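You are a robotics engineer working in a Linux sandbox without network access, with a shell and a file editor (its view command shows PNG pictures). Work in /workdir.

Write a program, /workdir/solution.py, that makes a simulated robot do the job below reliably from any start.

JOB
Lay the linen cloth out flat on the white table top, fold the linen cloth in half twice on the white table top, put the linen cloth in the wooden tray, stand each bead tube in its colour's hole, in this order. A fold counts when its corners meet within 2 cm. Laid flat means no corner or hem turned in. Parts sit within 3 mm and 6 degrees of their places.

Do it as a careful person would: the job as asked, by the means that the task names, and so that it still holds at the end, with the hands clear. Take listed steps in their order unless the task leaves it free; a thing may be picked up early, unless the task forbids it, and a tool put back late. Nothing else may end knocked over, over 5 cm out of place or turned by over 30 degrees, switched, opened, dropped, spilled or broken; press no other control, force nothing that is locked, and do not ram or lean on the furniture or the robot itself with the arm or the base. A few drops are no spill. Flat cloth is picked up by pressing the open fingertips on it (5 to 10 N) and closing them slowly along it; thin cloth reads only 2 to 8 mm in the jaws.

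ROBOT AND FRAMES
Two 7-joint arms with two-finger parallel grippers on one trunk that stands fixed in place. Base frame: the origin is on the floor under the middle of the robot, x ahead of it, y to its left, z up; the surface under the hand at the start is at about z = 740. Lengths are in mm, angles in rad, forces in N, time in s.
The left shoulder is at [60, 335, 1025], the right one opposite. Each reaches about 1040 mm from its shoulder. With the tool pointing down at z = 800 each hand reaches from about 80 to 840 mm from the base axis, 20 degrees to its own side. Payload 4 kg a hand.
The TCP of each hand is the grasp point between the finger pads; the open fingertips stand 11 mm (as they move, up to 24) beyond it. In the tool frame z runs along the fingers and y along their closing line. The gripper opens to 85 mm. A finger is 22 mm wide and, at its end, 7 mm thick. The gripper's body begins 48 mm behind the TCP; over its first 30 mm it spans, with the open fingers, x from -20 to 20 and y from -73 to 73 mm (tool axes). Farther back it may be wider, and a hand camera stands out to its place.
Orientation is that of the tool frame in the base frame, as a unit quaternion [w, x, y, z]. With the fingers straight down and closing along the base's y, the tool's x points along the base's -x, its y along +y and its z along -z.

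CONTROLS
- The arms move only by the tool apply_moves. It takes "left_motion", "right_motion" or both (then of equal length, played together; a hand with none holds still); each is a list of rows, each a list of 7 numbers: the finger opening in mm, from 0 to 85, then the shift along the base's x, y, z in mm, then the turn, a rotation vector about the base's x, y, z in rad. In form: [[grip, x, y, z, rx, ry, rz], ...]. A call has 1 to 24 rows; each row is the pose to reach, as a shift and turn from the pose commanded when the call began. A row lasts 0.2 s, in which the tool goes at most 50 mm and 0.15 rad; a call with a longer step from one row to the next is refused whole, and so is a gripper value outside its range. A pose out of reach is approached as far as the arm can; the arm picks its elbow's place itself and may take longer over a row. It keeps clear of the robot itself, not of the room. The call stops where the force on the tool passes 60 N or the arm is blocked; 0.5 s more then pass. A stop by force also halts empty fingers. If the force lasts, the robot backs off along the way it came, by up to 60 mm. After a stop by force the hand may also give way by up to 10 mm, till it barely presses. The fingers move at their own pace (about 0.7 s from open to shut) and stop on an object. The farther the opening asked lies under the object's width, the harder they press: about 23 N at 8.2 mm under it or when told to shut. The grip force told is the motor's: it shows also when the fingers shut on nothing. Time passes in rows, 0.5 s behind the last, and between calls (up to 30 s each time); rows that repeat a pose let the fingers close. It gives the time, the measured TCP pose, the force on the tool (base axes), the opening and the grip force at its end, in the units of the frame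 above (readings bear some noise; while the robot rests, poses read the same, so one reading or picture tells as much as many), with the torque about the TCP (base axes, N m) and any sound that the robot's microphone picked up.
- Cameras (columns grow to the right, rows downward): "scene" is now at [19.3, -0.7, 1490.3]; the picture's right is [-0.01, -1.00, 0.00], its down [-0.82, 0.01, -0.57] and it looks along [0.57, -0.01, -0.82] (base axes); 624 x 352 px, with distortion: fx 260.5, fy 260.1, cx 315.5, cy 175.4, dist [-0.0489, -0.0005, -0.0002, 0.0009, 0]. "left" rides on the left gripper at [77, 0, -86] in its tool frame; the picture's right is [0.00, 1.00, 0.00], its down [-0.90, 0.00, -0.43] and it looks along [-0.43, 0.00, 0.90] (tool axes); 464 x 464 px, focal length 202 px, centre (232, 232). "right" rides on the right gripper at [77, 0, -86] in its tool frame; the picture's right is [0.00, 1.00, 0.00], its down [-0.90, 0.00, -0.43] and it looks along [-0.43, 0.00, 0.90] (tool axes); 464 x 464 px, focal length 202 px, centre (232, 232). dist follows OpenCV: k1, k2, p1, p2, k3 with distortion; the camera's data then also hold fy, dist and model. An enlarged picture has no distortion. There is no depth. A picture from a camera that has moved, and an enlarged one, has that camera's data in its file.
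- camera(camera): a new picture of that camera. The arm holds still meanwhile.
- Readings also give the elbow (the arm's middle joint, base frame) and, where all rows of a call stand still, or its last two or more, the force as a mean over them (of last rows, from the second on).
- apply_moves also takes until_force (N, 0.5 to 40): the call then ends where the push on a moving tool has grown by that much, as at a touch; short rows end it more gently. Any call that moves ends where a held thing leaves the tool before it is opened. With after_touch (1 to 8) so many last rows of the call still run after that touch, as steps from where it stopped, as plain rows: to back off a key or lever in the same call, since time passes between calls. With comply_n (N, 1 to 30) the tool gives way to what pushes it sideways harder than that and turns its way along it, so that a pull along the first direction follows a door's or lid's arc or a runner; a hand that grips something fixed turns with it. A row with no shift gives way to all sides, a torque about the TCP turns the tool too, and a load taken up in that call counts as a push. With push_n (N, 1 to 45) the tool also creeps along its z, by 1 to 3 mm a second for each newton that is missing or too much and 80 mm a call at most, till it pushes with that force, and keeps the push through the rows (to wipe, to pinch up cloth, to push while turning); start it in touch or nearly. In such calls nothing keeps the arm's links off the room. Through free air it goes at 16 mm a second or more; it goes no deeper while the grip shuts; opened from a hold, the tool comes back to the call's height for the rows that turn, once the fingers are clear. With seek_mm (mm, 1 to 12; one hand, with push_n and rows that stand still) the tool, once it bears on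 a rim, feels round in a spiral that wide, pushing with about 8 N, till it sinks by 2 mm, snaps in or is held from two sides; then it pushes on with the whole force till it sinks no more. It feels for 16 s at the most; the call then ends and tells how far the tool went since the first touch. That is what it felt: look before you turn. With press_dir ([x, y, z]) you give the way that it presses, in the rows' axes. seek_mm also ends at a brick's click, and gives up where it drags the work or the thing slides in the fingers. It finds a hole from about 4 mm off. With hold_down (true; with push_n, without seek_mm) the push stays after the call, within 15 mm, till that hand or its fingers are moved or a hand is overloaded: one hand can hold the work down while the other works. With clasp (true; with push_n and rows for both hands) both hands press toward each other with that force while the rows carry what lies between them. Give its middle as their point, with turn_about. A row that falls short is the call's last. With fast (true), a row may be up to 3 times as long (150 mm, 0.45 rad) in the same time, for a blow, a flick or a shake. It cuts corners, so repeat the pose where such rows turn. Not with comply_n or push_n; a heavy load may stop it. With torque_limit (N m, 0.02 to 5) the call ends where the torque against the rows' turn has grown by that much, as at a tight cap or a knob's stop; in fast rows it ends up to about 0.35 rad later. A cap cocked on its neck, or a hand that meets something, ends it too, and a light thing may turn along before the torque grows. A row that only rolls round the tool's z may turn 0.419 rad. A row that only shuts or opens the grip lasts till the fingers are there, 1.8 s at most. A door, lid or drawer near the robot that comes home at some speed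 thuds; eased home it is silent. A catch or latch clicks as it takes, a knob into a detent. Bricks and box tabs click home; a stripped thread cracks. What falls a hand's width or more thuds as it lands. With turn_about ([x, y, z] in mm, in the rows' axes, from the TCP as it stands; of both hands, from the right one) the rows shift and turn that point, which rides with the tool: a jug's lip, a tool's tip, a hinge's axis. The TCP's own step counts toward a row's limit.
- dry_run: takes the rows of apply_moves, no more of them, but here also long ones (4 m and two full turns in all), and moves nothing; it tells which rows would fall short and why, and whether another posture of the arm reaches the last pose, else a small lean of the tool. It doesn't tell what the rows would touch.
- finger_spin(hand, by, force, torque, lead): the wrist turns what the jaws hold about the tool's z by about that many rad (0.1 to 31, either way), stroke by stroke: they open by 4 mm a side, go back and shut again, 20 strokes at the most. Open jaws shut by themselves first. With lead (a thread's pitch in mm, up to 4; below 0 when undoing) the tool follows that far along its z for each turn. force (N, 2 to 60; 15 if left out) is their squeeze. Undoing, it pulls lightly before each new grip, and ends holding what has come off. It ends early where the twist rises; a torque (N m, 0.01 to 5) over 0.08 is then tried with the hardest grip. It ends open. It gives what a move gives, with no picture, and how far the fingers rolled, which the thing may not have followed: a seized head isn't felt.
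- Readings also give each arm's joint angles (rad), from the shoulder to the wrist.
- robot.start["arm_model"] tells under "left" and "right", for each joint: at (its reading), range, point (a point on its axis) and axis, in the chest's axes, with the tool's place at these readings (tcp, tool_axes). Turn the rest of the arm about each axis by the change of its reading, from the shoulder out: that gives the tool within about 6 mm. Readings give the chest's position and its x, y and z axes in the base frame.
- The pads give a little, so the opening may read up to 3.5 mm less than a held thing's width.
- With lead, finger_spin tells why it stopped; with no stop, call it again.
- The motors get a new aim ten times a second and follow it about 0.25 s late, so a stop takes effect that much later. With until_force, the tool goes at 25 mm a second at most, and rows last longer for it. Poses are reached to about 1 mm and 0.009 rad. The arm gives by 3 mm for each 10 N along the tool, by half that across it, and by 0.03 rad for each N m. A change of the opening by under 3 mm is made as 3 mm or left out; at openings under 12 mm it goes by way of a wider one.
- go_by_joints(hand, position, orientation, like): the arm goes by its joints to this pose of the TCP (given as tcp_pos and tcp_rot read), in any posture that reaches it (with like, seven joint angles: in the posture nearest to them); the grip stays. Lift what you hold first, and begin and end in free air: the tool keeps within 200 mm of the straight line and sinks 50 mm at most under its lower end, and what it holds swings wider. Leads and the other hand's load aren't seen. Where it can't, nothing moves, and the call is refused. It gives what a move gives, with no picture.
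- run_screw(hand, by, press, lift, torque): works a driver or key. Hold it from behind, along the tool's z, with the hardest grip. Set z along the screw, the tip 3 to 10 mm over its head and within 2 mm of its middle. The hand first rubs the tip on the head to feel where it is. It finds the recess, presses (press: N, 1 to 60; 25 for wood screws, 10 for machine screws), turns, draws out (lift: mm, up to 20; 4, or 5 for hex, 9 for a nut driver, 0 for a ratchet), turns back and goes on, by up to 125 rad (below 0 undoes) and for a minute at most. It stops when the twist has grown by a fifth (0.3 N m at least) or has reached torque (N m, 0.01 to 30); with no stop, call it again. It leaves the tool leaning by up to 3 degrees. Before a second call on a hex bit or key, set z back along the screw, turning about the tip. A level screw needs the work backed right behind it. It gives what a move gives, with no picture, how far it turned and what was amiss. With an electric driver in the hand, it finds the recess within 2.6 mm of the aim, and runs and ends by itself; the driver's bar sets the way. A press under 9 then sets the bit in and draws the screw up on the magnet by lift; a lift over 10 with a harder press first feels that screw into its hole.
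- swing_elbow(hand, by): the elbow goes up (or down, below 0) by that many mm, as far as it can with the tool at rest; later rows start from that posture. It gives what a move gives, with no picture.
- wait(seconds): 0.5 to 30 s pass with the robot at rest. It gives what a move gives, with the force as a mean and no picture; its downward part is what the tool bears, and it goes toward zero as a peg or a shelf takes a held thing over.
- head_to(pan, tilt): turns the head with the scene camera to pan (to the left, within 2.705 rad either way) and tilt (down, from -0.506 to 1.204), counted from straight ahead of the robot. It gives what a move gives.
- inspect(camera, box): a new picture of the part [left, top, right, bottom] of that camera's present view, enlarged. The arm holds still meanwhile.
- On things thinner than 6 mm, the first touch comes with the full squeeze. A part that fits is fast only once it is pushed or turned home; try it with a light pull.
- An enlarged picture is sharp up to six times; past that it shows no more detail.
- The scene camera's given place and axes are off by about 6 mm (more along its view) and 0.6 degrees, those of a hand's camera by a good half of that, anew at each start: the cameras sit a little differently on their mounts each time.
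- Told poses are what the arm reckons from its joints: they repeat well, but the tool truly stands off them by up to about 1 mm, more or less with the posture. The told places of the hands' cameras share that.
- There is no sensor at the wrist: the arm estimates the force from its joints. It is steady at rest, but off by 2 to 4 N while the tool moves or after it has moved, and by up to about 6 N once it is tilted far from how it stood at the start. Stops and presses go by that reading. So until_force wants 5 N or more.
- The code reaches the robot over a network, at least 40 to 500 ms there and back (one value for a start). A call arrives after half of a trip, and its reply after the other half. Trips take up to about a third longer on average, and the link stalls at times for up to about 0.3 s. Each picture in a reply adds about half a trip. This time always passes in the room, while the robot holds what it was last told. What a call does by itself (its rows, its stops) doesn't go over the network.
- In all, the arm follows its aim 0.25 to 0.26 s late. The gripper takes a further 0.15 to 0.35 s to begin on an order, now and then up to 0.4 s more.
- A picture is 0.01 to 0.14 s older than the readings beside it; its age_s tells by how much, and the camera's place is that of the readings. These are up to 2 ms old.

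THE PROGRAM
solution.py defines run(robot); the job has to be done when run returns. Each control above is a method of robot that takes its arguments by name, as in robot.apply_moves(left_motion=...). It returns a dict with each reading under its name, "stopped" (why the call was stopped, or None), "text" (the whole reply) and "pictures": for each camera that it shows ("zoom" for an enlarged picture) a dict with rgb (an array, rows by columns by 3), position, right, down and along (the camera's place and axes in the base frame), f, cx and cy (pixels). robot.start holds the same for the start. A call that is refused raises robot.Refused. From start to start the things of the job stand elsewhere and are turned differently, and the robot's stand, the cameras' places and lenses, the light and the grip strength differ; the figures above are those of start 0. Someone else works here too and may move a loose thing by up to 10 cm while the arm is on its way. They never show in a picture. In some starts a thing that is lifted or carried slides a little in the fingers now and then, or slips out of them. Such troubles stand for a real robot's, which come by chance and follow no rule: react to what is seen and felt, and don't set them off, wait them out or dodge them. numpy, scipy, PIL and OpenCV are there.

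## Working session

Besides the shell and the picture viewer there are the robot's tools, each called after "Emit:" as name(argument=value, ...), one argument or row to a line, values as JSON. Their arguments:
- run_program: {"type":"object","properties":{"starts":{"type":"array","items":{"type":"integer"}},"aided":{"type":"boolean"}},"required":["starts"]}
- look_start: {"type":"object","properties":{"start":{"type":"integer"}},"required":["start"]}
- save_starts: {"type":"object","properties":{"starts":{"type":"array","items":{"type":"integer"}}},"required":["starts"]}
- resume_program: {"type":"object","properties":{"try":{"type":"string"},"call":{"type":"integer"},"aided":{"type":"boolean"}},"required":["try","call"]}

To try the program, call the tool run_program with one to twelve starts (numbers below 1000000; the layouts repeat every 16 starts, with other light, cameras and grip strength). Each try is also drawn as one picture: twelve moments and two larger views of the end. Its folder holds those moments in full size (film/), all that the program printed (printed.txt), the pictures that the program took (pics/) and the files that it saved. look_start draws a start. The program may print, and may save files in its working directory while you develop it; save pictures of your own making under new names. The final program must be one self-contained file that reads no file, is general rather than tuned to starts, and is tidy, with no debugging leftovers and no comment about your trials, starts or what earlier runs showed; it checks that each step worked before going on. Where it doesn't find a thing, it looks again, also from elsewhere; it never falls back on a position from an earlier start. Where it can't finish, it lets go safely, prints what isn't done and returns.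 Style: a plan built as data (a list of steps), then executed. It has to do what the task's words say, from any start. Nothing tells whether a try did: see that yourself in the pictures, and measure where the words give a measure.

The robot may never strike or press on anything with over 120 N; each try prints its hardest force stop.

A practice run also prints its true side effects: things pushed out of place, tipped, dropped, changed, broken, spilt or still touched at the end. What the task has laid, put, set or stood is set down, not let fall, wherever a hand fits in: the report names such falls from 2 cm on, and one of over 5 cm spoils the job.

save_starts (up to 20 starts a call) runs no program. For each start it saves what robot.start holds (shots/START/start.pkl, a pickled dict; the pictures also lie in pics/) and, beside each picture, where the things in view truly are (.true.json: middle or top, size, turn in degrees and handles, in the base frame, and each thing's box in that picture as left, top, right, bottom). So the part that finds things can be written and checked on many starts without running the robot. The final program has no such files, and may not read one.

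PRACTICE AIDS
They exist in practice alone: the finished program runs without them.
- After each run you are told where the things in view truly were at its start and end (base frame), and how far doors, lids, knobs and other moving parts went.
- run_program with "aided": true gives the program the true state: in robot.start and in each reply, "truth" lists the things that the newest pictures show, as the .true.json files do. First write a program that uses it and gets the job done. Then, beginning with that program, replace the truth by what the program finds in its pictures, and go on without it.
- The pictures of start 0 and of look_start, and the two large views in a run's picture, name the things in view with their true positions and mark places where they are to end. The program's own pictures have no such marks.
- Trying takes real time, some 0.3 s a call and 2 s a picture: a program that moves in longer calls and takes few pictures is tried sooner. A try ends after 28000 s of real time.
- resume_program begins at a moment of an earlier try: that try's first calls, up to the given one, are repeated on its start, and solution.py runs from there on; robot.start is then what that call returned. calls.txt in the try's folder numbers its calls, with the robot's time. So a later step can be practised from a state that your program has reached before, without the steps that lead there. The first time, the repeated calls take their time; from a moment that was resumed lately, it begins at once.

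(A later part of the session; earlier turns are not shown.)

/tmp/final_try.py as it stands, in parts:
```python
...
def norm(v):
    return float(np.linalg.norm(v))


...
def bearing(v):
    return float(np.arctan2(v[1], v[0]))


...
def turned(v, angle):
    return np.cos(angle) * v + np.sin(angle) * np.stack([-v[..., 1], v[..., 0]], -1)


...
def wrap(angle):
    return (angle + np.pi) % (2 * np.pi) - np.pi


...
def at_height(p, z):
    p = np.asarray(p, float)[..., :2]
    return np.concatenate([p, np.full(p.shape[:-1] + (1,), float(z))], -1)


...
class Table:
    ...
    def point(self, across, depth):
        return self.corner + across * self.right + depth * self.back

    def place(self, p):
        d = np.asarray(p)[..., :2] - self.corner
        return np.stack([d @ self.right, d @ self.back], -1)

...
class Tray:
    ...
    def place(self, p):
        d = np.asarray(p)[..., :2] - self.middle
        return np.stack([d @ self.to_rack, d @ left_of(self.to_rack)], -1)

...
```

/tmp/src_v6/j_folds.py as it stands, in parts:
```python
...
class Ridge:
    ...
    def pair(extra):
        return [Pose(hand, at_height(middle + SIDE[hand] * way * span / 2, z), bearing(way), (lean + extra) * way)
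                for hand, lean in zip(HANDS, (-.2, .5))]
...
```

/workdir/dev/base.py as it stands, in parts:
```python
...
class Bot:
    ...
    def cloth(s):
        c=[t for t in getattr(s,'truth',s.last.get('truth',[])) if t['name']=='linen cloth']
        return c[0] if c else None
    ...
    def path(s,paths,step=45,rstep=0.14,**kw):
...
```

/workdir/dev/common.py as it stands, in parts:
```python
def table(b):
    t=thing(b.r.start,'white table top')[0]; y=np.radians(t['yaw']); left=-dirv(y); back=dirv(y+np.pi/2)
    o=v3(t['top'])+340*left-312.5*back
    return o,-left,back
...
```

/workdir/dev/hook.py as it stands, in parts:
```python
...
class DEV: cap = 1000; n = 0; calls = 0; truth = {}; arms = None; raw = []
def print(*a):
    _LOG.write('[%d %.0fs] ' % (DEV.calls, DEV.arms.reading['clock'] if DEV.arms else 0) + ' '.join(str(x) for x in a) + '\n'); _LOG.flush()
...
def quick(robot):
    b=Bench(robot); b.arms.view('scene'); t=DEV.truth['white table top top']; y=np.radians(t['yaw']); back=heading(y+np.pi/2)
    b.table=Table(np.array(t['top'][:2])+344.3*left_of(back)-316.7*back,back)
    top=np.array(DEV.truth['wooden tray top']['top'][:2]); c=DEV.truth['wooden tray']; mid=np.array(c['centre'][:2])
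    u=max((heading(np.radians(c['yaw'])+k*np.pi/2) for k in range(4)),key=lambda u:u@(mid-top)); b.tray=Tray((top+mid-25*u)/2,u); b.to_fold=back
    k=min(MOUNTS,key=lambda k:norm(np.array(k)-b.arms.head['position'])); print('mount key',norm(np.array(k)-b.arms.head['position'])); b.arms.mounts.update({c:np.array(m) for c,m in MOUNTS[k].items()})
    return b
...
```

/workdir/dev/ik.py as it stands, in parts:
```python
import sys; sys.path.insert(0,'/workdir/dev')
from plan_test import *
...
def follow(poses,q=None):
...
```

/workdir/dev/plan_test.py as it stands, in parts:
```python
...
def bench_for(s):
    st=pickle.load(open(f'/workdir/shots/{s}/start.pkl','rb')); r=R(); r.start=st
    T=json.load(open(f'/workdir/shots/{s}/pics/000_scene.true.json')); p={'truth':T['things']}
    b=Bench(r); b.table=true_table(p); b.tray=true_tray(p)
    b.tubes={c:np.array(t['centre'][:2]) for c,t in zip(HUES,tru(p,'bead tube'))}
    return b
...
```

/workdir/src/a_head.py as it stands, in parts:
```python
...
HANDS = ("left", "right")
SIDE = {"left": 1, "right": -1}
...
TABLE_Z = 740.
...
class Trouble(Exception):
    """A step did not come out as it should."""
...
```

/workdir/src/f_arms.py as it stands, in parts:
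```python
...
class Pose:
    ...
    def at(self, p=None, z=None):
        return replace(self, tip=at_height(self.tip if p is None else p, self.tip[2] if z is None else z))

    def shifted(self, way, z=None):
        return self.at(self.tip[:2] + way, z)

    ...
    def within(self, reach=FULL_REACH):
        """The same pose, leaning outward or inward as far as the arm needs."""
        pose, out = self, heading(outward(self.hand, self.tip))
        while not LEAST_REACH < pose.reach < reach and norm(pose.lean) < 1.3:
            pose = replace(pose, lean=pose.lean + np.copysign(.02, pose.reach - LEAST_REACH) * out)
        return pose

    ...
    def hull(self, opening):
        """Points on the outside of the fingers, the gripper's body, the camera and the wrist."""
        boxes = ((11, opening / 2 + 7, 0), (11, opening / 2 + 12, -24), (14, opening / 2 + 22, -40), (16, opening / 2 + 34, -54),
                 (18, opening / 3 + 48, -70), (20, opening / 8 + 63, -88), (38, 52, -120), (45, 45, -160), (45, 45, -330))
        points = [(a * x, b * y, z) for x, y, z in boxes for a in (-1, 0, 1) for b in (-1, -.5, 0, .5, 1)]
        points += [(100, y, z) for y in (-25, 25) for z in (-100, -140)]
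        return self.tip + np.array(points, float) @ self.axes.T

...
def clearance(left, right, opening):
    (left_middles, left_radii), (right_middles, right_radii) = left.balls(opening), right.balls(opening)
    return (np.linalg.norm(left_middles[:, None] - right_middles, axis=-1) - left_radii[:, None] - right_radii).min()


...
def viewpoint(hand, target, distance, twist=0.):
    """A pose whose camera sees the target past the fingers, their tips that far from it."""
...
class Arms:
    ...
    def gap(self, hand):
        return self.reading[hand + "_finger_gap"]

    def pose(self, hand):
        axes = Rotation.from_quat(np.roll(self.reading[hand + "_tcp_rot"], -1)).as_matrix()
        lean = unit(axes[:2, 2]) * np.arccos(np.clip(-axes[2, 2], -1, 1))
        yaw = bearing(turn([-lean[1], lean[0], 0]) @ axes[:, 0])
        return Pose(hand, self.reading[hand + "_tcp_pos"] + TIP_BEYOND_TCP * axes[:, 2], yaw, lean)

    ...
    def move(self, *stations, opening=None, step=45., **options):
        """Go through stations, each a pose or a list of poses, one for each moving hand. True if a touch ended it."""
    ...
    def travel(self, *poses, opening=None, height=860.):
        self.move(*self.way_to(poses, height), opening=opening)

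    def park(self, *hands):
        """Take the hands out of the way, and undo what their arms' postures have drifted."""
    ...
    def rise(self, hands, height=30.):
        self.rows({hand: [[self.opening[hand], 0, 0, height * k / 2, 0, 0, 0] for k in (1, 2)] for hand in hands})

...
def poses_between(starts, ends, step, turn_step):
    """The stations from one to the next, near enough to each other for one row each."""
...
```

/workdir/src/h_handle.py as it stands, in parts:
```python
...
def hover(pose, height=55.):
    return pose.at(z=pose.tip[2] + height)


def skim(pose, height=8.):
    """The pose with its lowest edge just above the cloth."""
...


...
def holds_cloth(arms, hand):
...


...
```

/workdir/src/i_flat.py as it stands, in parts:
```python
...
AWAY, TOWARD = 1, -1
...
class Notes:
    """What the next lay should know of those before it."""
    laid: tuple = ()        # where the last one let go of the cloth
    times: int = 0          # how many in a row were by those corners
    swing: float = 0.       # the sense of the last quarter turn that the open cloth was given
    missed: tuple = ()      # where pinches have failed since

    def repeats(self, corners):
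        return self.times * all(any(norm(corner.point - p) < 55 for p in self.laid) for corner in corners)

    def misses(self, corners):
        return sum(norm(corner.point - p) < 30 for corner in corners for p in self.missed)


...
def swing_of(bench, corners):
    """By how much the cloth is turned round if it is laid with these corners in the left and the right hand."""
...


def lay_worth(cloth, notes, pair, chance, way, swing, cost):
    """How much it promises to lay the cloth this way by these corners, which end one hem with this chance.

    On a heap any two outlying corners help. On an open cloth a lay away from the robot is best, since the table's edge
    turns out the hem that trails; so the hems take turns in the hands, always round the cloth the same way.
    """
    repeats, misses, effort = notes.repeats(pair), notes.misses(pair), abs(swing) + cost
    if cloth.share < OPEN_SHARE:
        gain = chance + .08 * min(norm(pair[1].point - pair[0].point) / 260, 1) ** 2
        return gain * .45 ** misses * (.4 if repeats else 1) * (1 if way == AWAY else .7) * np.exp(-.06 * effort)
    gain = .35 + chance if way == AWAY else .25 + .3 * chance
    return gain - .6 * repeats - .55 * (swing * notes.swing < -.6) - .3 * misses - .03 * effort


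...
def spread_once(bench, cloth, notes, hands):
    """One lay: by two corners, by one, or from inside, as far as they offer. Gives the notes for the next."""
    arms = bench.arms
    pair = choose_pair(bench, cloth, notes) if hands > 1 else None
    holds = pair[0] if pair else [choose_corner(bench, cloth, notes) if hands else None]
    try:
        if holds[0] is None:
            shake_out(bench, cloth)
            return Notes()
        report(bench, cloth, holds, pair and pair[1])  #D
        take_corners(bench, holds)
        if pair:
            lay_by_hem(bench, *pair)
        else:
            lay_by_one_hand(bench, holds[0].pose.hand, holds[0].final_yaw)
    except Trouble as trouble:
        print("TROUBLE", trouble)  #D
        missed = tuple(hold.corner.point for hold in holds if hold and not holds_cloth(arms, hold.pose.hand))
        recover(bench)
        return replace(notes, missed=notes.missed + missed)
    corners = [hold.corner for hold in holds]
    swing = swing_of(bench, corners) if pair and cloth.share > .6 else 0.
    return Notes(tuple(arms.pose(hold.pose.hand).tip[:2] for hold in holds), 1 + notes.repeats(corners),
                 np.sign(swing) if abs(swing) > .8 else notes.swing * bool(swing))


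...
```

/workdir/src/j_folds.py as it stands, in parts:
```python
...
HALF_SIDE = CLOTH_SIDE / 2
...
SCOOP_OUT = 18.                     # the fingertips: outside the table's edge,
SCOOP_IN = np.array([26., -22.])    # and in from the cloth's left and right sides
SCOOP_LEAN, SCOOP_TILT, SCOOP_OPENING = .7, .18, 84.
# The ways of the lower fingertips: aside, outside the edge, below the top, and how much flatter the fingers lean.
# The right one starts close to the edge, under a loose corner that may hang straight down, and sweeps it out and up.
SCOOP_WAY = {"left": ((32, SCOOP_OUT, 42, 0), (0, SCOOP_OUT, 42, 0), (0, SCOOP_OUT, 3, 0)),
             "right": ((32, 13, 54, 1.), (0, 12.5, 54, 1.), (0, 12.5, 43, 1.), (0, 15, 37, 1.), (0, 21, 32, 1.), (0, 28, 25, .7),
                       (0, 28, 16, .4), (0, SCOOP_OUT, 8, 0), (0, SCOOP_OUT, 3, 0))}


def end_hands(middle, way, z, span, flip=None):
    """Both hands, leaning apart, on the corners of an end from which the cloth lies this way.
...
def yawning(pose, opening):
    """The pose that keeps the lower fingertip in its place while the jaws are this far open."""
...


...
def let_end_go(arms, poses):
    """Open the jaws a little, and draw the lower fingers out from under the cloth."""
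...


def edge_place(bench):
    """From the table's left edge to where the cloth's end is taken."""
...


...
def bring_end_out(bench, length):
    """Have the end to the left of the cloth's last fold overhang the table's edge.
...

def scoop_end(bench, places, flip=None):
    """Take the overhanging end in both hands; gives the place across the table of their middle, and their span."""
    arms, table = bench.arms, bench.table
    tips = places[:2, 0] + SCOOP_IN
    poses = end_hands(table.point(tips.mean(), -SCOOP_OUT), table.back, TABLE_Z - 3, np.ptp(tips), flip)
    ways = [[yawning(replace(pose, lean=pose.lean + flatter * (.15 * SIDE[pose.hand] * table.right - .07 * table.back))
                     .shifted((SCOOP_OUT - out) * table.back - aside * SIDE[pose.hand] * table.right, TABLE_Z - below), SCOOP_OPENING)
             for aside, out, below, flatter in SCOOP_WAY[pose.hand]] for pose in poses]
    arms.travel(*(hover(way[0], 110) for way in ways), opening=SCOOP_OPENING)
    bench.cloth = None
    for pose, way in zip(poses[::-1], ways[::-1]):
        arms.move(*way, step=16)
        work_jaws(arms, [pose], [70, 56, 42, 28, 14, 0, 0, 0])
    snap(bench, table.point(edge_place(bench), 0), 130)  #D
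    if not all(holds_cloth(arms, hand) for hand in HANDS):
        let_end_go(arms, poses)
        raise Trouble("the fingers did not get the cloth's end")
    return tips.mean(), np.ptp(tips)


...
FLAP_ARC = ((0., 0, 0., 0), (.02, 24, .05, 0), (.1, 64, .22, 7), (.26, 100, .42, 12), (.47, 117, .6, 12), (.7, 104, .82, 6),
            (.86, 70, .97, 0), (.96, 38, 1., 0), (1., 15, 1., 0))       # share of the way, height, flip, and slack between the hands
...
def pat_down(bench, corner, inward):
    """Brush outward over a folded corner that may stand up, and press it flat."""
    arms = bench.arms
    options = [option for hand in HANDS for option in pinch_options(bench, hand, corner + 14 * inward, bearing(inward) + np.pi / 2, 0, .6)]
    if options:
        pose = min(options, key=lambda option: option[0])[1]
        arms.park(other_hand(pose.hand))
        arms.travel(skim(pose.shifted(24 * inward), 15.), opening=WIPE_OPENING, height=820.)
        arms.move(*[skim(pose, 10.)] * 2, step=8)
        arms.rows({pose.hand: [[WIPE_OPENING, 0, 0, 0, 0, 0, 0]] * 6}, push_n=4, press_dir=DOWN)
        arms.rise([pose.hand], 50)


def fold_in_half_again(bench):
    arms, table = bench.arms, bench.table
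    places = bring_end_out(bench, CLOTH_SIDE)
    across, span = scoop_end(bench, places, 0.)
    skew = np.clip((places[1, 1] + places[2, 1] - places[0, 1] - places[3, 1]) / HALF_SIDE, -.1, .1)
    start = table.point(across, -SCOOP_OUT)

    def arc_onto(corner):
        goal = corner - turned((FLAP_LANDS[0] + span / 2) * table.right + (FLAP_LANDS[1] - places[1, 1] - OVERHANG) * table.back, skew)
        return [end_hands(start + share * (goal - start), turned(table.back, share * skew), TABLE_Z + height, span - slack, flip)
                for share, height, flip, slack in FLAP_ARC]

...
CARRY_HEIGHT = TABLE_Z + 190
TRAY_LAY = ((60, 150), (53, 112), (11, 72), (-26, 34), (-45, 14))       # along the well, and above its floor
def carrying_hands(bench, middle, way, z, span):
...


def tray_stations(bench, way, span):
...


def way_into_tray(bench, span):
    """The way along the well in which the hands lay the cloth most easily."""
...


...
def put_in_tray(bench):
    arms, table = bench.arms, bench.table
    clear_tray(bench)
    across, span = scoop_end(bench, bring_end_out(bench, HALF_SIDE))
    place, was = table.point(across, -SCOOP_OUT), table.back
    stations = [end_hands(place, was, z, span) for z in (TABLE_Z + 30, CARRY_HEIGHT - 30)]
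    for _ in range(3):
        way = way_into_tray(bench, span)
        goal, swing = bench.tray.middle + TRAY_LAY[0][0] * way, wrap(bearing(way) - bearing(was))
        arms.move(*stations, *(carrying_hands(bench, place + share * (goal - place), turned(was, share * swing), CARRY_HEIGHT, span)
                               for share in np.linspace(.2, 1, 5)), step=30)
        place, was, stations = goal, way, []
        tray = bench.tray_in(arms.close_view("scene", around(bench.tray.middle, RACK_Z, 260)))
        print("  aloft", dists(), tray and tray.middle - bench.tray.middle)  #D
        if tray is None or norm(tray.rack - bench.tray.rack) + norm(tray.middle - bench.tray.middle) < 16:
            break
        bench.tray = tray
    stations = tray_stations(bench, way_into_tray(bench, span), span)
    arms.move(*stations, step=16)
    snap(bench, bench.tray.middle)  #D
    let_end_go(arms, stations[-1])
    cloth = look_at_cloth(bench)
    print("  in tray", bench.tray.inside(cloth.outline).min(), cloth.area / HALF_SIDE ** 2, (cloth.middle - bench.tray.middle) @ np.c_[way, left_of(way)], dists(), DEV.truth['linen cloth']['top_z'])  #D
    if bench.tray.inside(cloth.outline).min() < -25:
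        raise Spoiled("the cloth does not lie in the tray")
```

```bash
cd /workdir; cp -r src /tmp/src_v11; python3 - <<'E'
p='src/j_folds.py'; s=open(p).read()
def rep(a,b):
    global s
    assert s.count(a)==1,a
    s=s.replace(a,b)
rep('''SCOOP_IN = np.array([26., -22.])    # and in from the cloth's left and right sides
''','''SCOOP_IN = {2: (26., -22.), 4: (24., -35.)}     # and in from the left and right sides of so many layers
LEAST_GAP = {2: 1., 4: 2.2}         # what these read at least in the right hand's jaws
''')
rep('''SCOOP_WAY = {"left": ((32, SCOOP_OUT, 42, 0), (0, SCOOP_OUT, 42, 0), (0, SCOOP_OUT, 3, 0)),
             "right": ((32, 13, 54, 1.), (0, 12.5, 54, 1.), (0, 12.5, 43, 1.), (0, 15, 37, 1.), (0, 21, 32, 1.), (0, 28, 25, .7),
                       (0, 28, 16, .4), (0, SCOOP_OUT, 8, 0), (0, SCOOP_OUT, 3, 0))}
''','''SCOOP_WAY = {"left": ((90, 24, -60, -1.5), (32, SCOOP_OUT, 42, 0), (0, SCOOP_OUT, 42, 0), (0, SCOOP_OUT, 3, 0)),
             "right": ((0, 13, -56, 1.), (0, 13, 54, 1.), (0, 12.5, 54, 1.), (0, 12.5, 43, 1.), (0, 15, 37, 1.), (0, 21, 32, 1.),
                       (0, 28, 25, .7), (0, 28, 16, .4), (0, SCOOP_OUT, 8, 0), (0, SCOOP_OUT, 3, 0))}
''')
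rep('''"right": ((0, 13, -56, 1.), (0, 13, 54, 1.), (0, 12.5, 54, 1.)''','''"right": ((46, 13, -56, 1.), (46, 13, 54, 1.), (0, 12.5, 54, 1.)''')
rep('''def scoop_end(bench, places, flip=None):''','''def scoop_end(bench, places, layers, flip=None):''')
rep('''places[:2, 0] + SCOOP_IN
''','''places[:2, 0] + SCOOP_IN[layers]
''')
rep('''    arms.travel(*(hover(way[0], 110) for way in ways), opening=SCOOP_OPENING)
''','''    arms.travel(*(way[0].within() for way in ways), opening=SCOOP_OPENING)
''')
rep('''        arms.move(*way, step=16)
        work_jaws''','''        arms.move(*way[1:], step=16)
        work_jaws''')
rep('''    if not all(holds_cloth(arms, hand) for hand in HANDS):
        let_end_go(arms, poses)
        raise Trouble("the fingers did not get the cloth's end")''','''    if not holds_cloth(arms, "left") or arms.gap("right") < LEAST_GAP[layers] - .2 * bench.setbacks["thin end"]:
        bench.setbacks["thin end"] += layers == 4
        let_end_go(arms, poses)
        raise Trouble("the fingers did not get all layers of the cloth's end")''')
rep('''scoop_end(bench, places, 0.)''','''scoop_end(bench, places, 2, 0.)''')
rep('''scoop_end(bench, bring_end_out(bench, HALF_SIDE))''','''scoop_end(bench, bring_end_out(bench, HALF_SIDE), 4)''')
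rep('''skim(pose.shifted(24 * inward), 15.)''','''skim(pose.shifted(24 * inward), 18.)''')
rep('''*[skim(pose, 10.)] * 2''','''*[skim(pose, 12.)] * 2''')
open(p,'w').write(s)
E
cat > /tmp/t51.py <<'E'
import sys; sys.path.insert(0,'/workdir/dev')
from ik import *
np.set_printoptions(precision=2,suppress=True,linewidth=200)
for s in (0,2,1,9,11,12):
    b=bench_for(s); table=b.table; e=edge_place(b)
    for layers,flip in ((2,0.),(4,None)):
        tips=np.array([e-69,e+69])+SCOOP_IN[layers]
        poses=end_hands(table.point(tips.mean(),-SCOOP_OUT),table.back,TABLE_Z-3,np.ptp(tips),flip)
        ways=[[yawning(replace(pose, lean=pose.lean + flatter * (.15 * SIDE[pose.hand] * table.right - .07 * table.back))
                     .shifted((SCOOP_OUT - out) * table.back - aside * SIDE[pose.hand] * table.right, TABLE_Z - below), SCOOP_OPENING)
             for aside, out, below, flatter in SCOOP_WAY[pose.hand]] for pose in poses]
        hov=[w[0].within() for w in ways]
        out=['hover clr %.0f'%clearance(*hov,84),'top %.0f'%clearance(*[h.at(z=1000).within() for h in hov],84),'R in %.0f'%min(clearance(hov[0],q,84) for q in ways[1]),'old %.0f'%clearance(hover(ways[0][1],110),hover(ways[1][1].shifted(-14*table.right),110),84),
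             'L in %.0f'%min(np.linalg.norm(q.hull(84)[:,None]-poses[1].hull(0),axis=-1).min() for q in ways[0]),'shut %.0f'%clearance(*poses,0)]
        for p,w,h in zip(poses,ways,hov):
            f=follow([h.at(z=1000).within(),h,*w[1:]]); w=[h]+w[1:]
            H=np.vstack([q.hull(84) for a,c in zip(w,w[1:]) for (q,) in poses_between([a],[c],5,.14)]); pl=table.place(H); m=(H[:,2]<TABLE_Z)&(H[:,2]>TABLE_Z-40)
            out.append('| %s reach %d-%d err %.3f q6 %.2f gap %.1f'%(p.hand[0],min(q.reach for q in w),max(q.reach for q in w),max(x[0] for x in f),max(abs(x[1][5]) for x in f),-pl[m,1].max()))
        print(s,layers,*out)
E
sh dev/mk.sh; python3 /tmp/t51.py; sh dev/b2.sh 074 | grep -E '== (85|91|84|89|95)'
```

```text
0 2 hover clr 64 top 61 R in 20 old 0 L in 10 shut 69 | l reach 673-703 err 0.001 q6 1.80 gap 5.0 | r reach 547-637 err 0.001 q6 0.50 gap -1.3
0 4 hover clr 54 top 50 R in 8 old -11 L in 7 shut 58 | l reach 669-699 err 0.000 q6 1.90 gap 4.8 | r reach 560-650 err 0.000 q6 0.30 gap -1.3
2 2 hover clr 63 top 59 R in 15 old -4 L in 4 shut 68 | l reach 666-697 err 0.000 q6 1.80 gap 4.4 | r reach 608-698 err 0.001 q6 0.70 gap -1.3
2 4 hover clr 52 top 48 R in 5 old -14 L in 6 shut 57 | l reach 668-699 err 0.000 q6 1.80 gap 4.4 | r reach 621-711 err 0.000 q6 0.60 gap -1.3
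1 2 hover clr 63 top 61 R in 19 old -0 L in 10 shut 69 | l reach 245-262 err 0.000 q6 1.20 gap 5.2 | r reach 339-385 err 0.001 q6 0.60 gap -1.3
1 4 hover clr 53 top 50 R in 9 old -11 L in 7 shut 58 | l reach 245-263 err 0.000 q6 1.20 gap 5.2 | r reach 348-396 err 0.001 q6 0.80 gap -1.3
9 2 hover clr 64 top 62 R in 20 old 0 L in 10 shut 69 | l reach 311-349 err 0.000 q6 1.00 gap 5.0 | r reach 419-456 err 0.001 q6 0.30 gap -1.3
9 4 hover clr 54 top 51 R in 9 old -10 L in 8 shut 58 | l reach 312-350 err 0.000 q6 1.00 gap 5.0 | r reach 426-464 err 0.001 q6 0.50 gap -1.3
11 2 hover clr 61 top 60 R in 16 old -3 L in 7 shut 68 | l reach 254-263 err 0.001 q6 1.10 gap 4.1 | r reach 309-351 err 0.001 q6 0.60 gap -1.3
11 4 hover clr 51 top 49 R in 6 old -14 L in 5 shut 57 | l reach 255-263 err 0.001 q6 1.10 gap 4.1 | r reach 317-359 err 0.001 q6 0.90 gap -1.3
12 2 hover clr 58 top 59 R in 15 old -4 L in 4 shut 68 | l reach 263-268 err 0.001 q6 1.00 gap 3.0 | r reach 284-322 err 0.001 q6 0.70 gap -1.3
12 4 hover clr 48 top 48 R in 4 old -15 L in 4 shut 57 | l reach 263-268 err 0.001 q6 1.00 gap 2.9 | r reach 290-329 err 0.001 q6 0.90 gap -1.3
== 84: -> 0.23  |away l c0@7 a143 r c3@15 a57|-> 0.42  |away l c1@0 a93 r c3@1 a95|-> 0.38  |toward l c0@0 a90 r c3@7 a94|-> 0.37  |away l c0@0 a90 r c1@0 a85|-> 0.38  |kite l c3@1 a130|-> 0.38  |away l c3@0 a92 r c2@65 a89|-> 0.69  |toward l c0@0 a94 r c1@1 a93|-> 0.78  |away l c3@5 a49 r c2@1 a87|-> 0.85  |away l c2@1 a88 r c1@26 a88|-> 0.85  |sss-> 0.86  |away l c2@1 a92 r c1@27 a91|-> 0.88  |away l c1@33 a92 r c0@1 a92|-> 0.79  |away l c0@1 a96 r c3@7 a51|-> 0.93  |ss-> 0.96 a corner is turned in |ss-> 0.97 FLAT |-> 0.5  |-> 0.5  |-> 0.26  |-> 0.25  |-> 0.22  |CAP|
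== 85: -> 0.26  |away l c3@26 a62 r c2@3 a93|-> 0.41  |away l c0@53 a92 r c2@0 a175|-> 0.28  |toward l c3@3 a94 r c2@3 a142|-> 0.37  |away l c0@2 a103 r c2@2 a135|-> 0.36  |kite l c0@1 a90|-> 0.42  |away l c0@58 a132 r c2@20 a89|-> 0.45  |toward l c3@2 a87 r c2@29 a112|-> 0.75  |away l c3@2 a58 r c0@2 a94|-> 0.85  |ss-> 0.82  |away l c2@5 a75 r c3@4 a66|-> 0.75  |ss-> 0.79  |away l c2@17 a108 r c3@3 a85|-> 0.82  |ss-> 0.85  |sss-> 0.84  |away l c2@4 a91 r c3@2 a82|-> 0.8  |toward l c1@26 a90 r c0@3 a89|-> 0.78  |away l c2@4 a75 r c3@2 a87|-> 0.79  |toward l c1@24 a87 r c0@2 a85|-> 0.79  |away l c1@26 a91 r c2@41 a100|-> 0.73  |toward l c0@0 a82 r c3@3 a87|-> 0.79  |away l c1@31 a97 r c2@45 a101|-> 0.74  |kite l c0@1 a92|CAP|
== 89: -> 0.24  |away l c3@33 a71 r c2@3 a81|TROUBLE a move was stopped: stopped in row 1 (left hand): th|-> 0.45  |away l c2@38 a75 r c1@65 a91|-> 0.63  |toward l c3@10 a132 r c0@2 a92|-> 0.89  |ss-> 0.93  |away l c3@1 a92 r c2@1 a77|-> 0.85  |ss-> 0.97 a corner is turned in |away l c0@2 a89 r c3@2 a84|-> 0.85  |away l c0@8 a93 r c3@3 a81|-> 0.78  |away l c1@46 a95 r c0@12 a87|-> 0.74  |toward l c2@3 a68 r c3@1 a92|-> 0.88  |away l c0@6 a81 r c3@2 a98|-> 0.81  |away l c3@8 a62 r c2@1 a82|-> 0.87  |away l c2@1 a72 r c1@7 a99|-> 0.89  |ss-> 0.96 FLAT |-> 0.5  |-> 0.49  |-> 0.26  |CAP|
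== 91: -> 0.24  |away l c3@48 a83 r c2@2 a84|-> 0.6  |away l c2@38 a121 r c1@65 a88|TROUBLE the pinch came up empty|-> 0.55  |away l c2@1 a84 r c1@64 a63|-> 0.47  |away l c1@73 a71 r c0@38 a94|-> 0.68  |away l c0@0 a98 r c3@0 a90|-> 0.94  |away l c3@2 a81 r c2@0 a91|-> 0.95  |ss-> 0.96 FLAT |-> 0.51  |-> 0.49  |-> 0.28  |Could not fold the cloth in half again: the fold is not trim|-> 0.28  |away l c0@180 a90 r c3@0 a100|-> 0.39  |away l c2@116 a97 r c0@113 a95|-> 0.48  |toward l c2@1 a85 r c0@1 a83|-> 0.47  |away l c1@107 a93 r c0@116 a88|-> 0.48  |away l c2@98 a89 r c3@119 a92|-> 0.43  |kite l c0@0 a93|-> 0.28  |away l c0@1 a51 r c1@104 a78|-> 0.26  |away l c0@4 a35 r c2@27 a139|-> 0.29  |away l c0@5 a65 r c2@82 a79|-> 0.31  |kite l c0@92 a93|CAP|
== 95: -> 0.28  |away l c3@1 a90 r c2@78 a90|-> 0.76  |away l c0@2 a89 r c3@14 a76|-> 0.91  |away l c1@2 a104 r c0@3 a97|TROUBLE the pinch came up empty|-> 0.87  |away l c1@4 a79 r c0@1 a83|-> 0.86  |ss-> 0.94 FLAT |-> 0.5  |-> 0.48  |-> 0.27  |-> 0.25  |-> 0.29  |Could not put the cloth in the tray: the cloth does not lie |-> 0.29  |kite l c1@6 a93|-> 0.32  |away l c1@1 a93 r c3@120 a91|-> 0.59  |away l c2@1 a95 r c1@2 a67|-> 0.75  |away l c3@2 a92 r c2@3 a108|-> 0.77  |toward l c0@5 a95 r c1@24 a92|-> 0.81  |away l c0@2 a94 r c3@1 a92|-> 0.95 FLAT |ss-> 0.96 FLAT |-> 0.51  |CAP|
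```

```bash
cd /workdir; sed -i 's/"left": ((90, 24, -60, -1.5)/"left": ((94, 24, -70, -1.5)/' src/j_folds.py; awk '/STEP fold the cloth in half again/{f=1} f{print} /not trim/{if(f)exit}' runs/074_start91/log.txt | cut -c1-200; grep -E "STATE|choice" runs/074_start85/log.txt | tail -32 | cut -c1-170; python3 dev/view.py 5 380x380 $(ls runs/074_start85/*look_at_cloth.pkl | sed -n '9p;10p;11p;13p;15p;16p;17p;18p;19p;20p') $(ls runs/074_start91/*snap.pkl | head -3) $(ls runs/074_start91/*look_at_cloth.pkl | sed -n '11p;13p')
```

```text
[164 386s] STEP fold the cloth in half again
[164 386s]   frame [280.2 137.4 274.5 137.3] fill 0.99 split 0 {'21': 24, '30': 7}
[164 386s]   end [[33.0, 181.0], [30.0, 43.0], [310.0, 42.0], [309.0, 179.0]] [[36, 45, 11], [300, 51, 23], [308, 44, 1], [32, 47, 6]]
[164 386s]   slide 1.58 [170.1 111.4] [165.  107.1]
[172 410s] STATE area 0.46 open 0.49  [[231, -26, -7], [225, 237, 24], [233, 245, 1], [230, -15, -25]]
[172 410s]   frame [273.3 137.1 254.9 138. ] fill 0.98 split 0 {'21': 26, '30': 21}
[172 410s]   end [[96.0, -29.0], [232.0, -33.0], [233.0, 247.0], [96.0, 247.0]] [[231, -26, -7], [225, 237, 24], [233, 245, 1], [230, -15, -25]]
[179 434s]    [6.8, 2.0] [[223, -26, 16], [226, 229, 24], [234, 237, 1], [219, -30, 10]]
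[182 441s]   far corner [231.1 232. ] (array([233.4, 230.3]), 92) [[218, 186, 90], [226, 224, 23], [234, 232, 1], [212, 197, 87]]
[184 443s]    [2.4, 2.0] [[219, 217, 35], [225, 226, 22], [234, 232, 2], [215, 229, 31]]
[187 447s]    [22.4, 22.0] [[194, 264, 1], [231, 233, 16], [234, 235, 3], [198, 264, 6]]
[187 447s]   before pat {'10': 51, '20': 49, '21': 13, '30': 6, '31': 46, '32': 46}
[197 474s] STATE area 0.27 open 0.28  [[194, 263, 1], [231, 233, 16], [234, 235, 3], [198, 263, 7]]
[197 474s]   frame [171.3 138.  142.3 147.4] fill 0.93 split 46 {'10': 50, '20': 49, '21': 13, '30': 7, '31': 45, '32': 46}
[197 474s] Could not fold the cloth in half again: the fold is not trim.
[85 193s] STATE area 0.36 open 0.37  [[153, 205, 1], [191, 89, 0], [283, 17, 13], [49, 4, 10]]
[86 193s]   choice 0.29 swing 1.0 best [0.12, 0.26, 0.26]
[102 235s] STATE area 0.34 open 0.36  [[48, 316, 3], [202, 292, 1], [316, 300, 8], [154, 145, 1]]
[115 269s] STATE area 0.41 open 0.42  [[179, 430, 11], [135, 197, 3], [219, 130, 6], [175, 261, 1]]
[116 269s]   choice 0.11 swing 1.5 best [0.0, 0.01, 0.06]
[132 309s] STATE area 0.43 open 0.45  [[-17, 264, 1], [203, 199, 2], [280, 330, 5], [132, 126, 1]]
[133 309s]   choice 0.33 swing -0.8 best [0.25, 0.44, 0.5]
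[149 347s] STATE area 0.74 open 0.75  [[59, 260, 4], [282, 164, 1], [280, 36, 8], [24, 15, 8]]
[150 347s]   choice 0.52 swing -1.4 best [0.16, 0.57, 0.74]
[166 390s] STATE area 0.84 open 0.85 it is not spread out [[247, 313, 6], [287, 60, 7], [42, 64, 1], [35, 311, 27]]
[178 417s] STATE area 0.82 open 0.82 it is not spread out [[271, 332, 8], [297, 72, 5], [50, 67, 1], [54, 325, 9]]
[179 417s]   choice 1.12 swing -1.6 best [0.56, 0.89, 0.9]
[195 458s] STATE area 0.74 open 0.75  [[292, 53, 1], [92, 84, 1], [50, 322, 1], [275, 308, 1]]
[207 487s] STATE area 0.78 open 0.79  [[301, 88, 1], [89, 98, 1], [79, 337, 1], [335, 336, 1]]
[208 487s]   choice 1.05 swing -0.0 best [0.42, 0.43, 0.74]
[224 526s] STATE area 0.81 open 0.82 it is not spread out [[319, 78, 1], [104, 78, 1], [56, 320, 2], [303, 337, 12]]
[236 553s] STATE area 0.85 open 0.85 it is not spread out [[313, 71, 1], [100, 67, 1], [25, 310, 18], [293, 338, 1]]
[251 588s] STATE area 0.84 open 0.84 it is not spread out [[321, 87, 1], [108, 67, 1], [35, 314, 12], [299, 351, 1]]
[252 588s]   choice 1.23 swing -0.1 best [0.74, 0.86, 0.94]
[268 629s] STATE area 0.8 open 0.8  [[307, 56, 1], [92, 66, 1], [62, 316, 3], [304, 308, 15]]
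[269 629s]   choice 0.38 swing 0.0 best [0.63, 0.67, 0.72]
[285 670s] STATE area 0.77 open 0.78  [[289, 8, 8], [56, 33, 2], [19, 246, 7], [278, 266, 1]]
[286 670s]   choice 1.06 swing -0.1 best [0.18, 0.51, 0.76]
[302 711s] STATE area 0.77 open 0.79  [[319, 71, 6], [103, 76, 1], [58, 318, 6], [310, 317, 9]]
[303 711s]   choice 0.39 swing -0.0 best [0.38, 0.52, 0.64]
[319 749s] STATE area 0.79 open 0.79  [[287, 9, 8], [78, 9, 1], [53, 220, 1], [275, 265, 1]]
[320 749s]   choice 0.41 swing -1.6 best [0.17, 0.43, 0.55]
[336 792s] STATE area 0.72 open 0.73  [[11, 102, 7], [52, 296, 1], [303, 298, 9], [277, 105, 1]]
[337 792s]   choice 0.64 swing -0.0 best [0.51, 0.74, 0.92]
[353 834s] STATE area 0.79 open 0.79  [[38, 14, 11], [53, 214, 1], [285, 177, 4], [304, 12, 1]]
[354 834s]   choice 0.81 swing 0.1 best [0.49, 0.5, 0.94]
[370 873s] STATE area 0.74 open 0.74  [[42, 85, 10], [16, 272, 1], [267, 263, 1], [311, 114, 1]]
```

View /tmp/a.png

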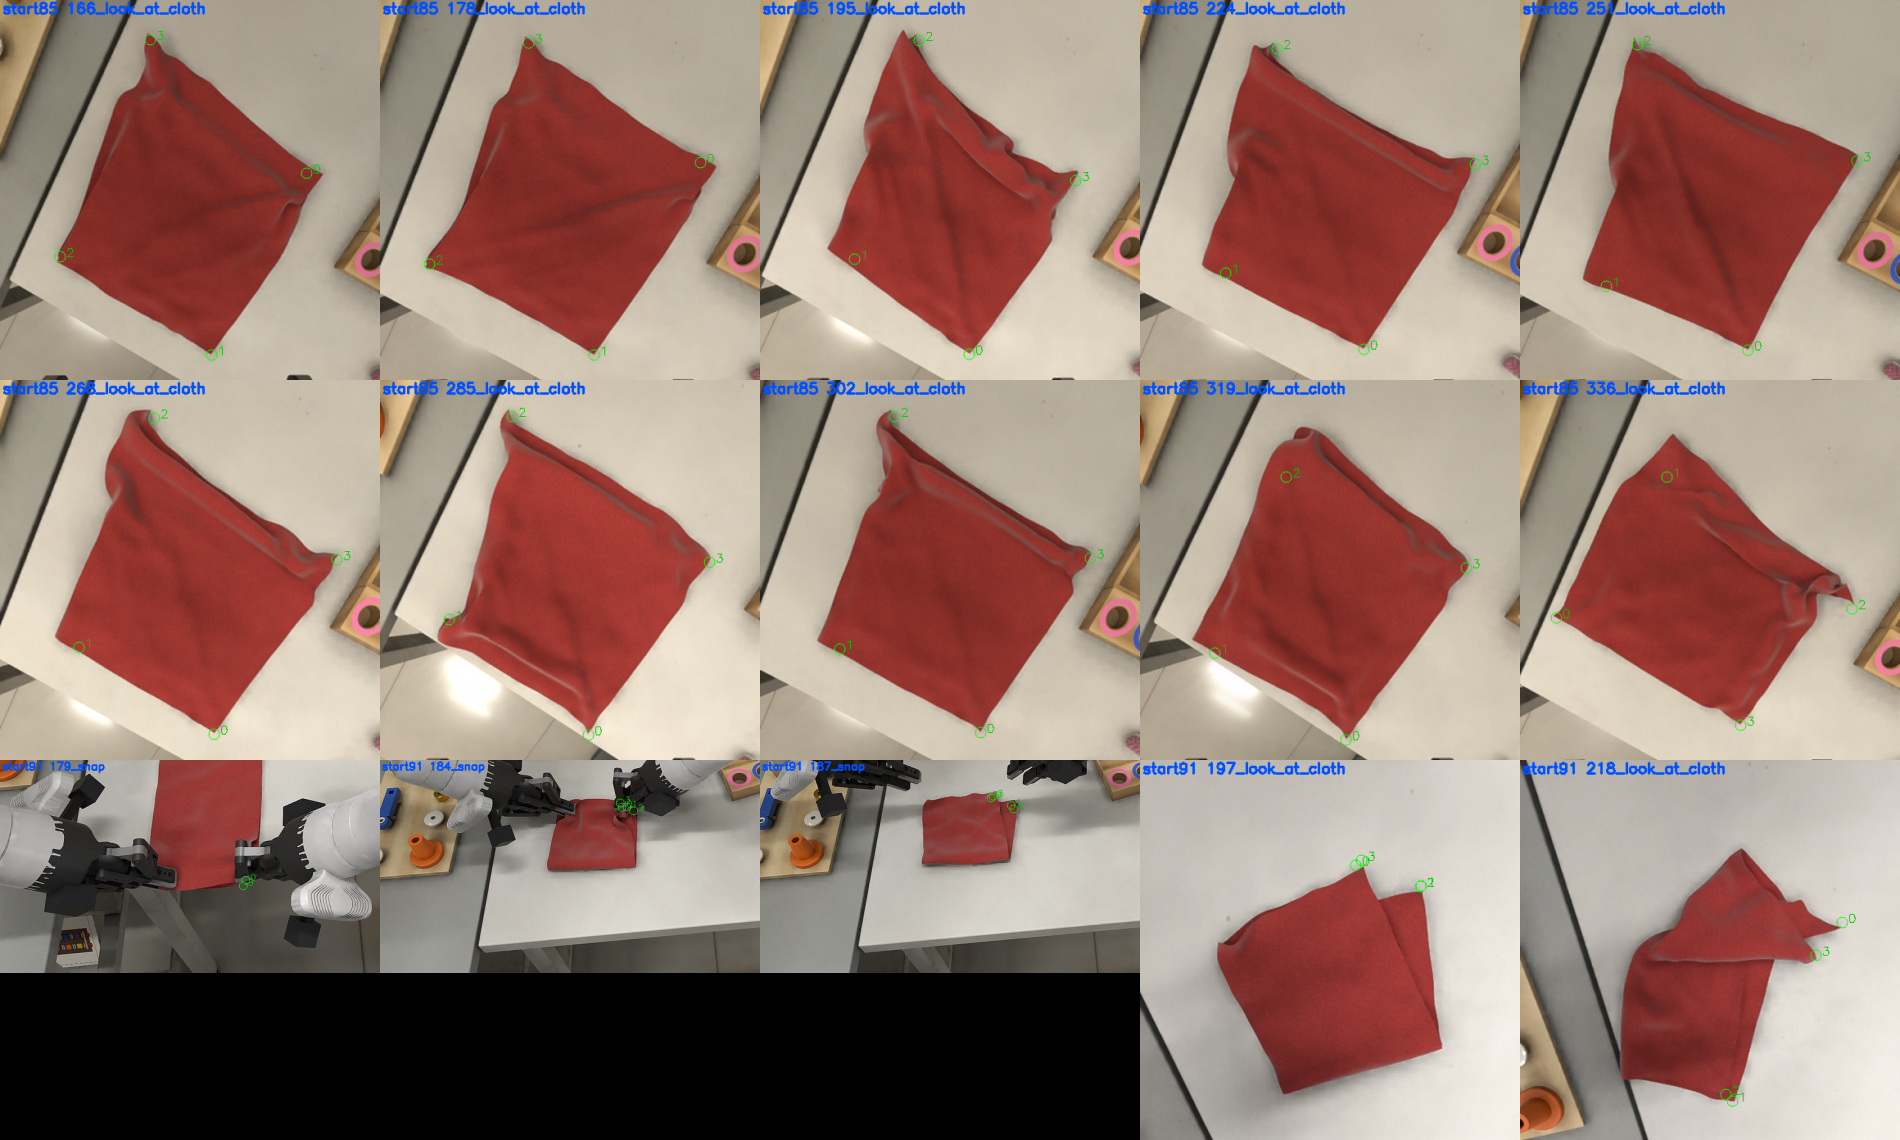

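```bash
cd /workdir; python3 - <<'E'
p='src/i_flat.py'; s=open(p).read()
def rep(a,b):
    global s
    assert s.count(a)==1,a
    s=s.replace(a,b)
rep('''    missed: tuple = ()      # where pinches have failed since
''','''    ways: tuple = ()        # the ways in which it has been laid since then
    missed: tuple = ()      # where pinches have failed since the last lay
''')
rep('''    gain = .35 + chance if way == AWAY else .25 + .3 * chance
''','''    gain = .35 + chance if way == AWAY else .25 + .3 * chance
    repeats = max(repeats, notes.ways.count(way) * (abs(swing) < .8))
''')
rep('''    swing = swing_of(bench, corners) if pair and cloth.share > .6 else 0.
    return Notes(tuple(arms.pose(hold.pose.hand).tip[:2] for hold in holds), 1 + notes.repeats(corners),
                 np.sign(swing) if abs(swing) > .8 else notes.swing * bool(swing))
''','''    laid = tuple(arms.pose(hold.pose.hand).tip[:2] for hold in holds), 1 + notes.repeats(corners)
    if not pair or cloth.share < .6:
        return Notes(*laid)
    if abs(swing := swing_of(bench, corners)) > .8:
        return Notes(*laid, np.sign(swing), pair[1:])
    return Notes(*laid, notes.swing, notes.ways + pair[1:])
''')
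open(p,'w').write(s)
E
cat > /tmp/exp.py <<'E'
def exp(robot):
    DEV.cap=200
    b=quick(robot); arms,table=b.arms,b.table; e=edge_place(b)
    def J(tag): print(tag,*[(h[0],np.round(arms.reading[h+'_joint angles'],1).tolist()) for h in HANDS])
    global holds_cloth
    holds_cloth=lambda *a: True
    LEAST_GAP.update({2:-5,4:-5})
    mv=arms.move
    def move(*a,**k):
        r=mv(*a,**k); J('  moved'); return r
    arms.move=move
    arms.park()
    places=np.array([[e-69,-32],[e+69,-32],[e+69,244],[e-69,244]])
    for layers in (2,4):
        try:
            arms.park('right'); arms.travel(viewpoint('left',at_height(table.point(e,100),TABLE_Z),230),opening=85)
            across,span=scoop_end(b,places,layers,0. if layers==2 else None); print('SCOOPED',layers)
            start=table.point(across,-SCOOP_OUT)
            if layers==2:
                goal=table.point(across,222)
                arc=[end_hands(start+sh*(goal-start),table.back,TABLE_Z+max(h,45*(sh>0)),span-sl,fl) for sh,h,fl,sl in FLAP_ARC]
                arms.move(*arc[1:],step=25); arms.rise(HANDS,60)
            else:
                was=table.back; way=way_into_tray(b,span); goal,swing=b.tray.middle+TRAY_LAY[0][0]*way,wrap(bearing(way)-bearing(was))
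                arms.move(*[end_hands(start,was,z,span) for z in (TABLE_Z+30,CARRY_HEIGHT-30)],*(carrying_hands(b,start+sh*(goal-start),turned(was,sh*swing),CARRY_HEIGHT,span) for sh in np.linspace(.2,1,5)),step=30)
                arms.move(*tray_stations(b,way,span)[:-1],step=25)
            print('DONE',layers)
        except Trouble as t: print('TROUBLE',layers,t); arms.rise(HANDS,80)
E
sh dev/mk.sh
```

```text
(no output)
```

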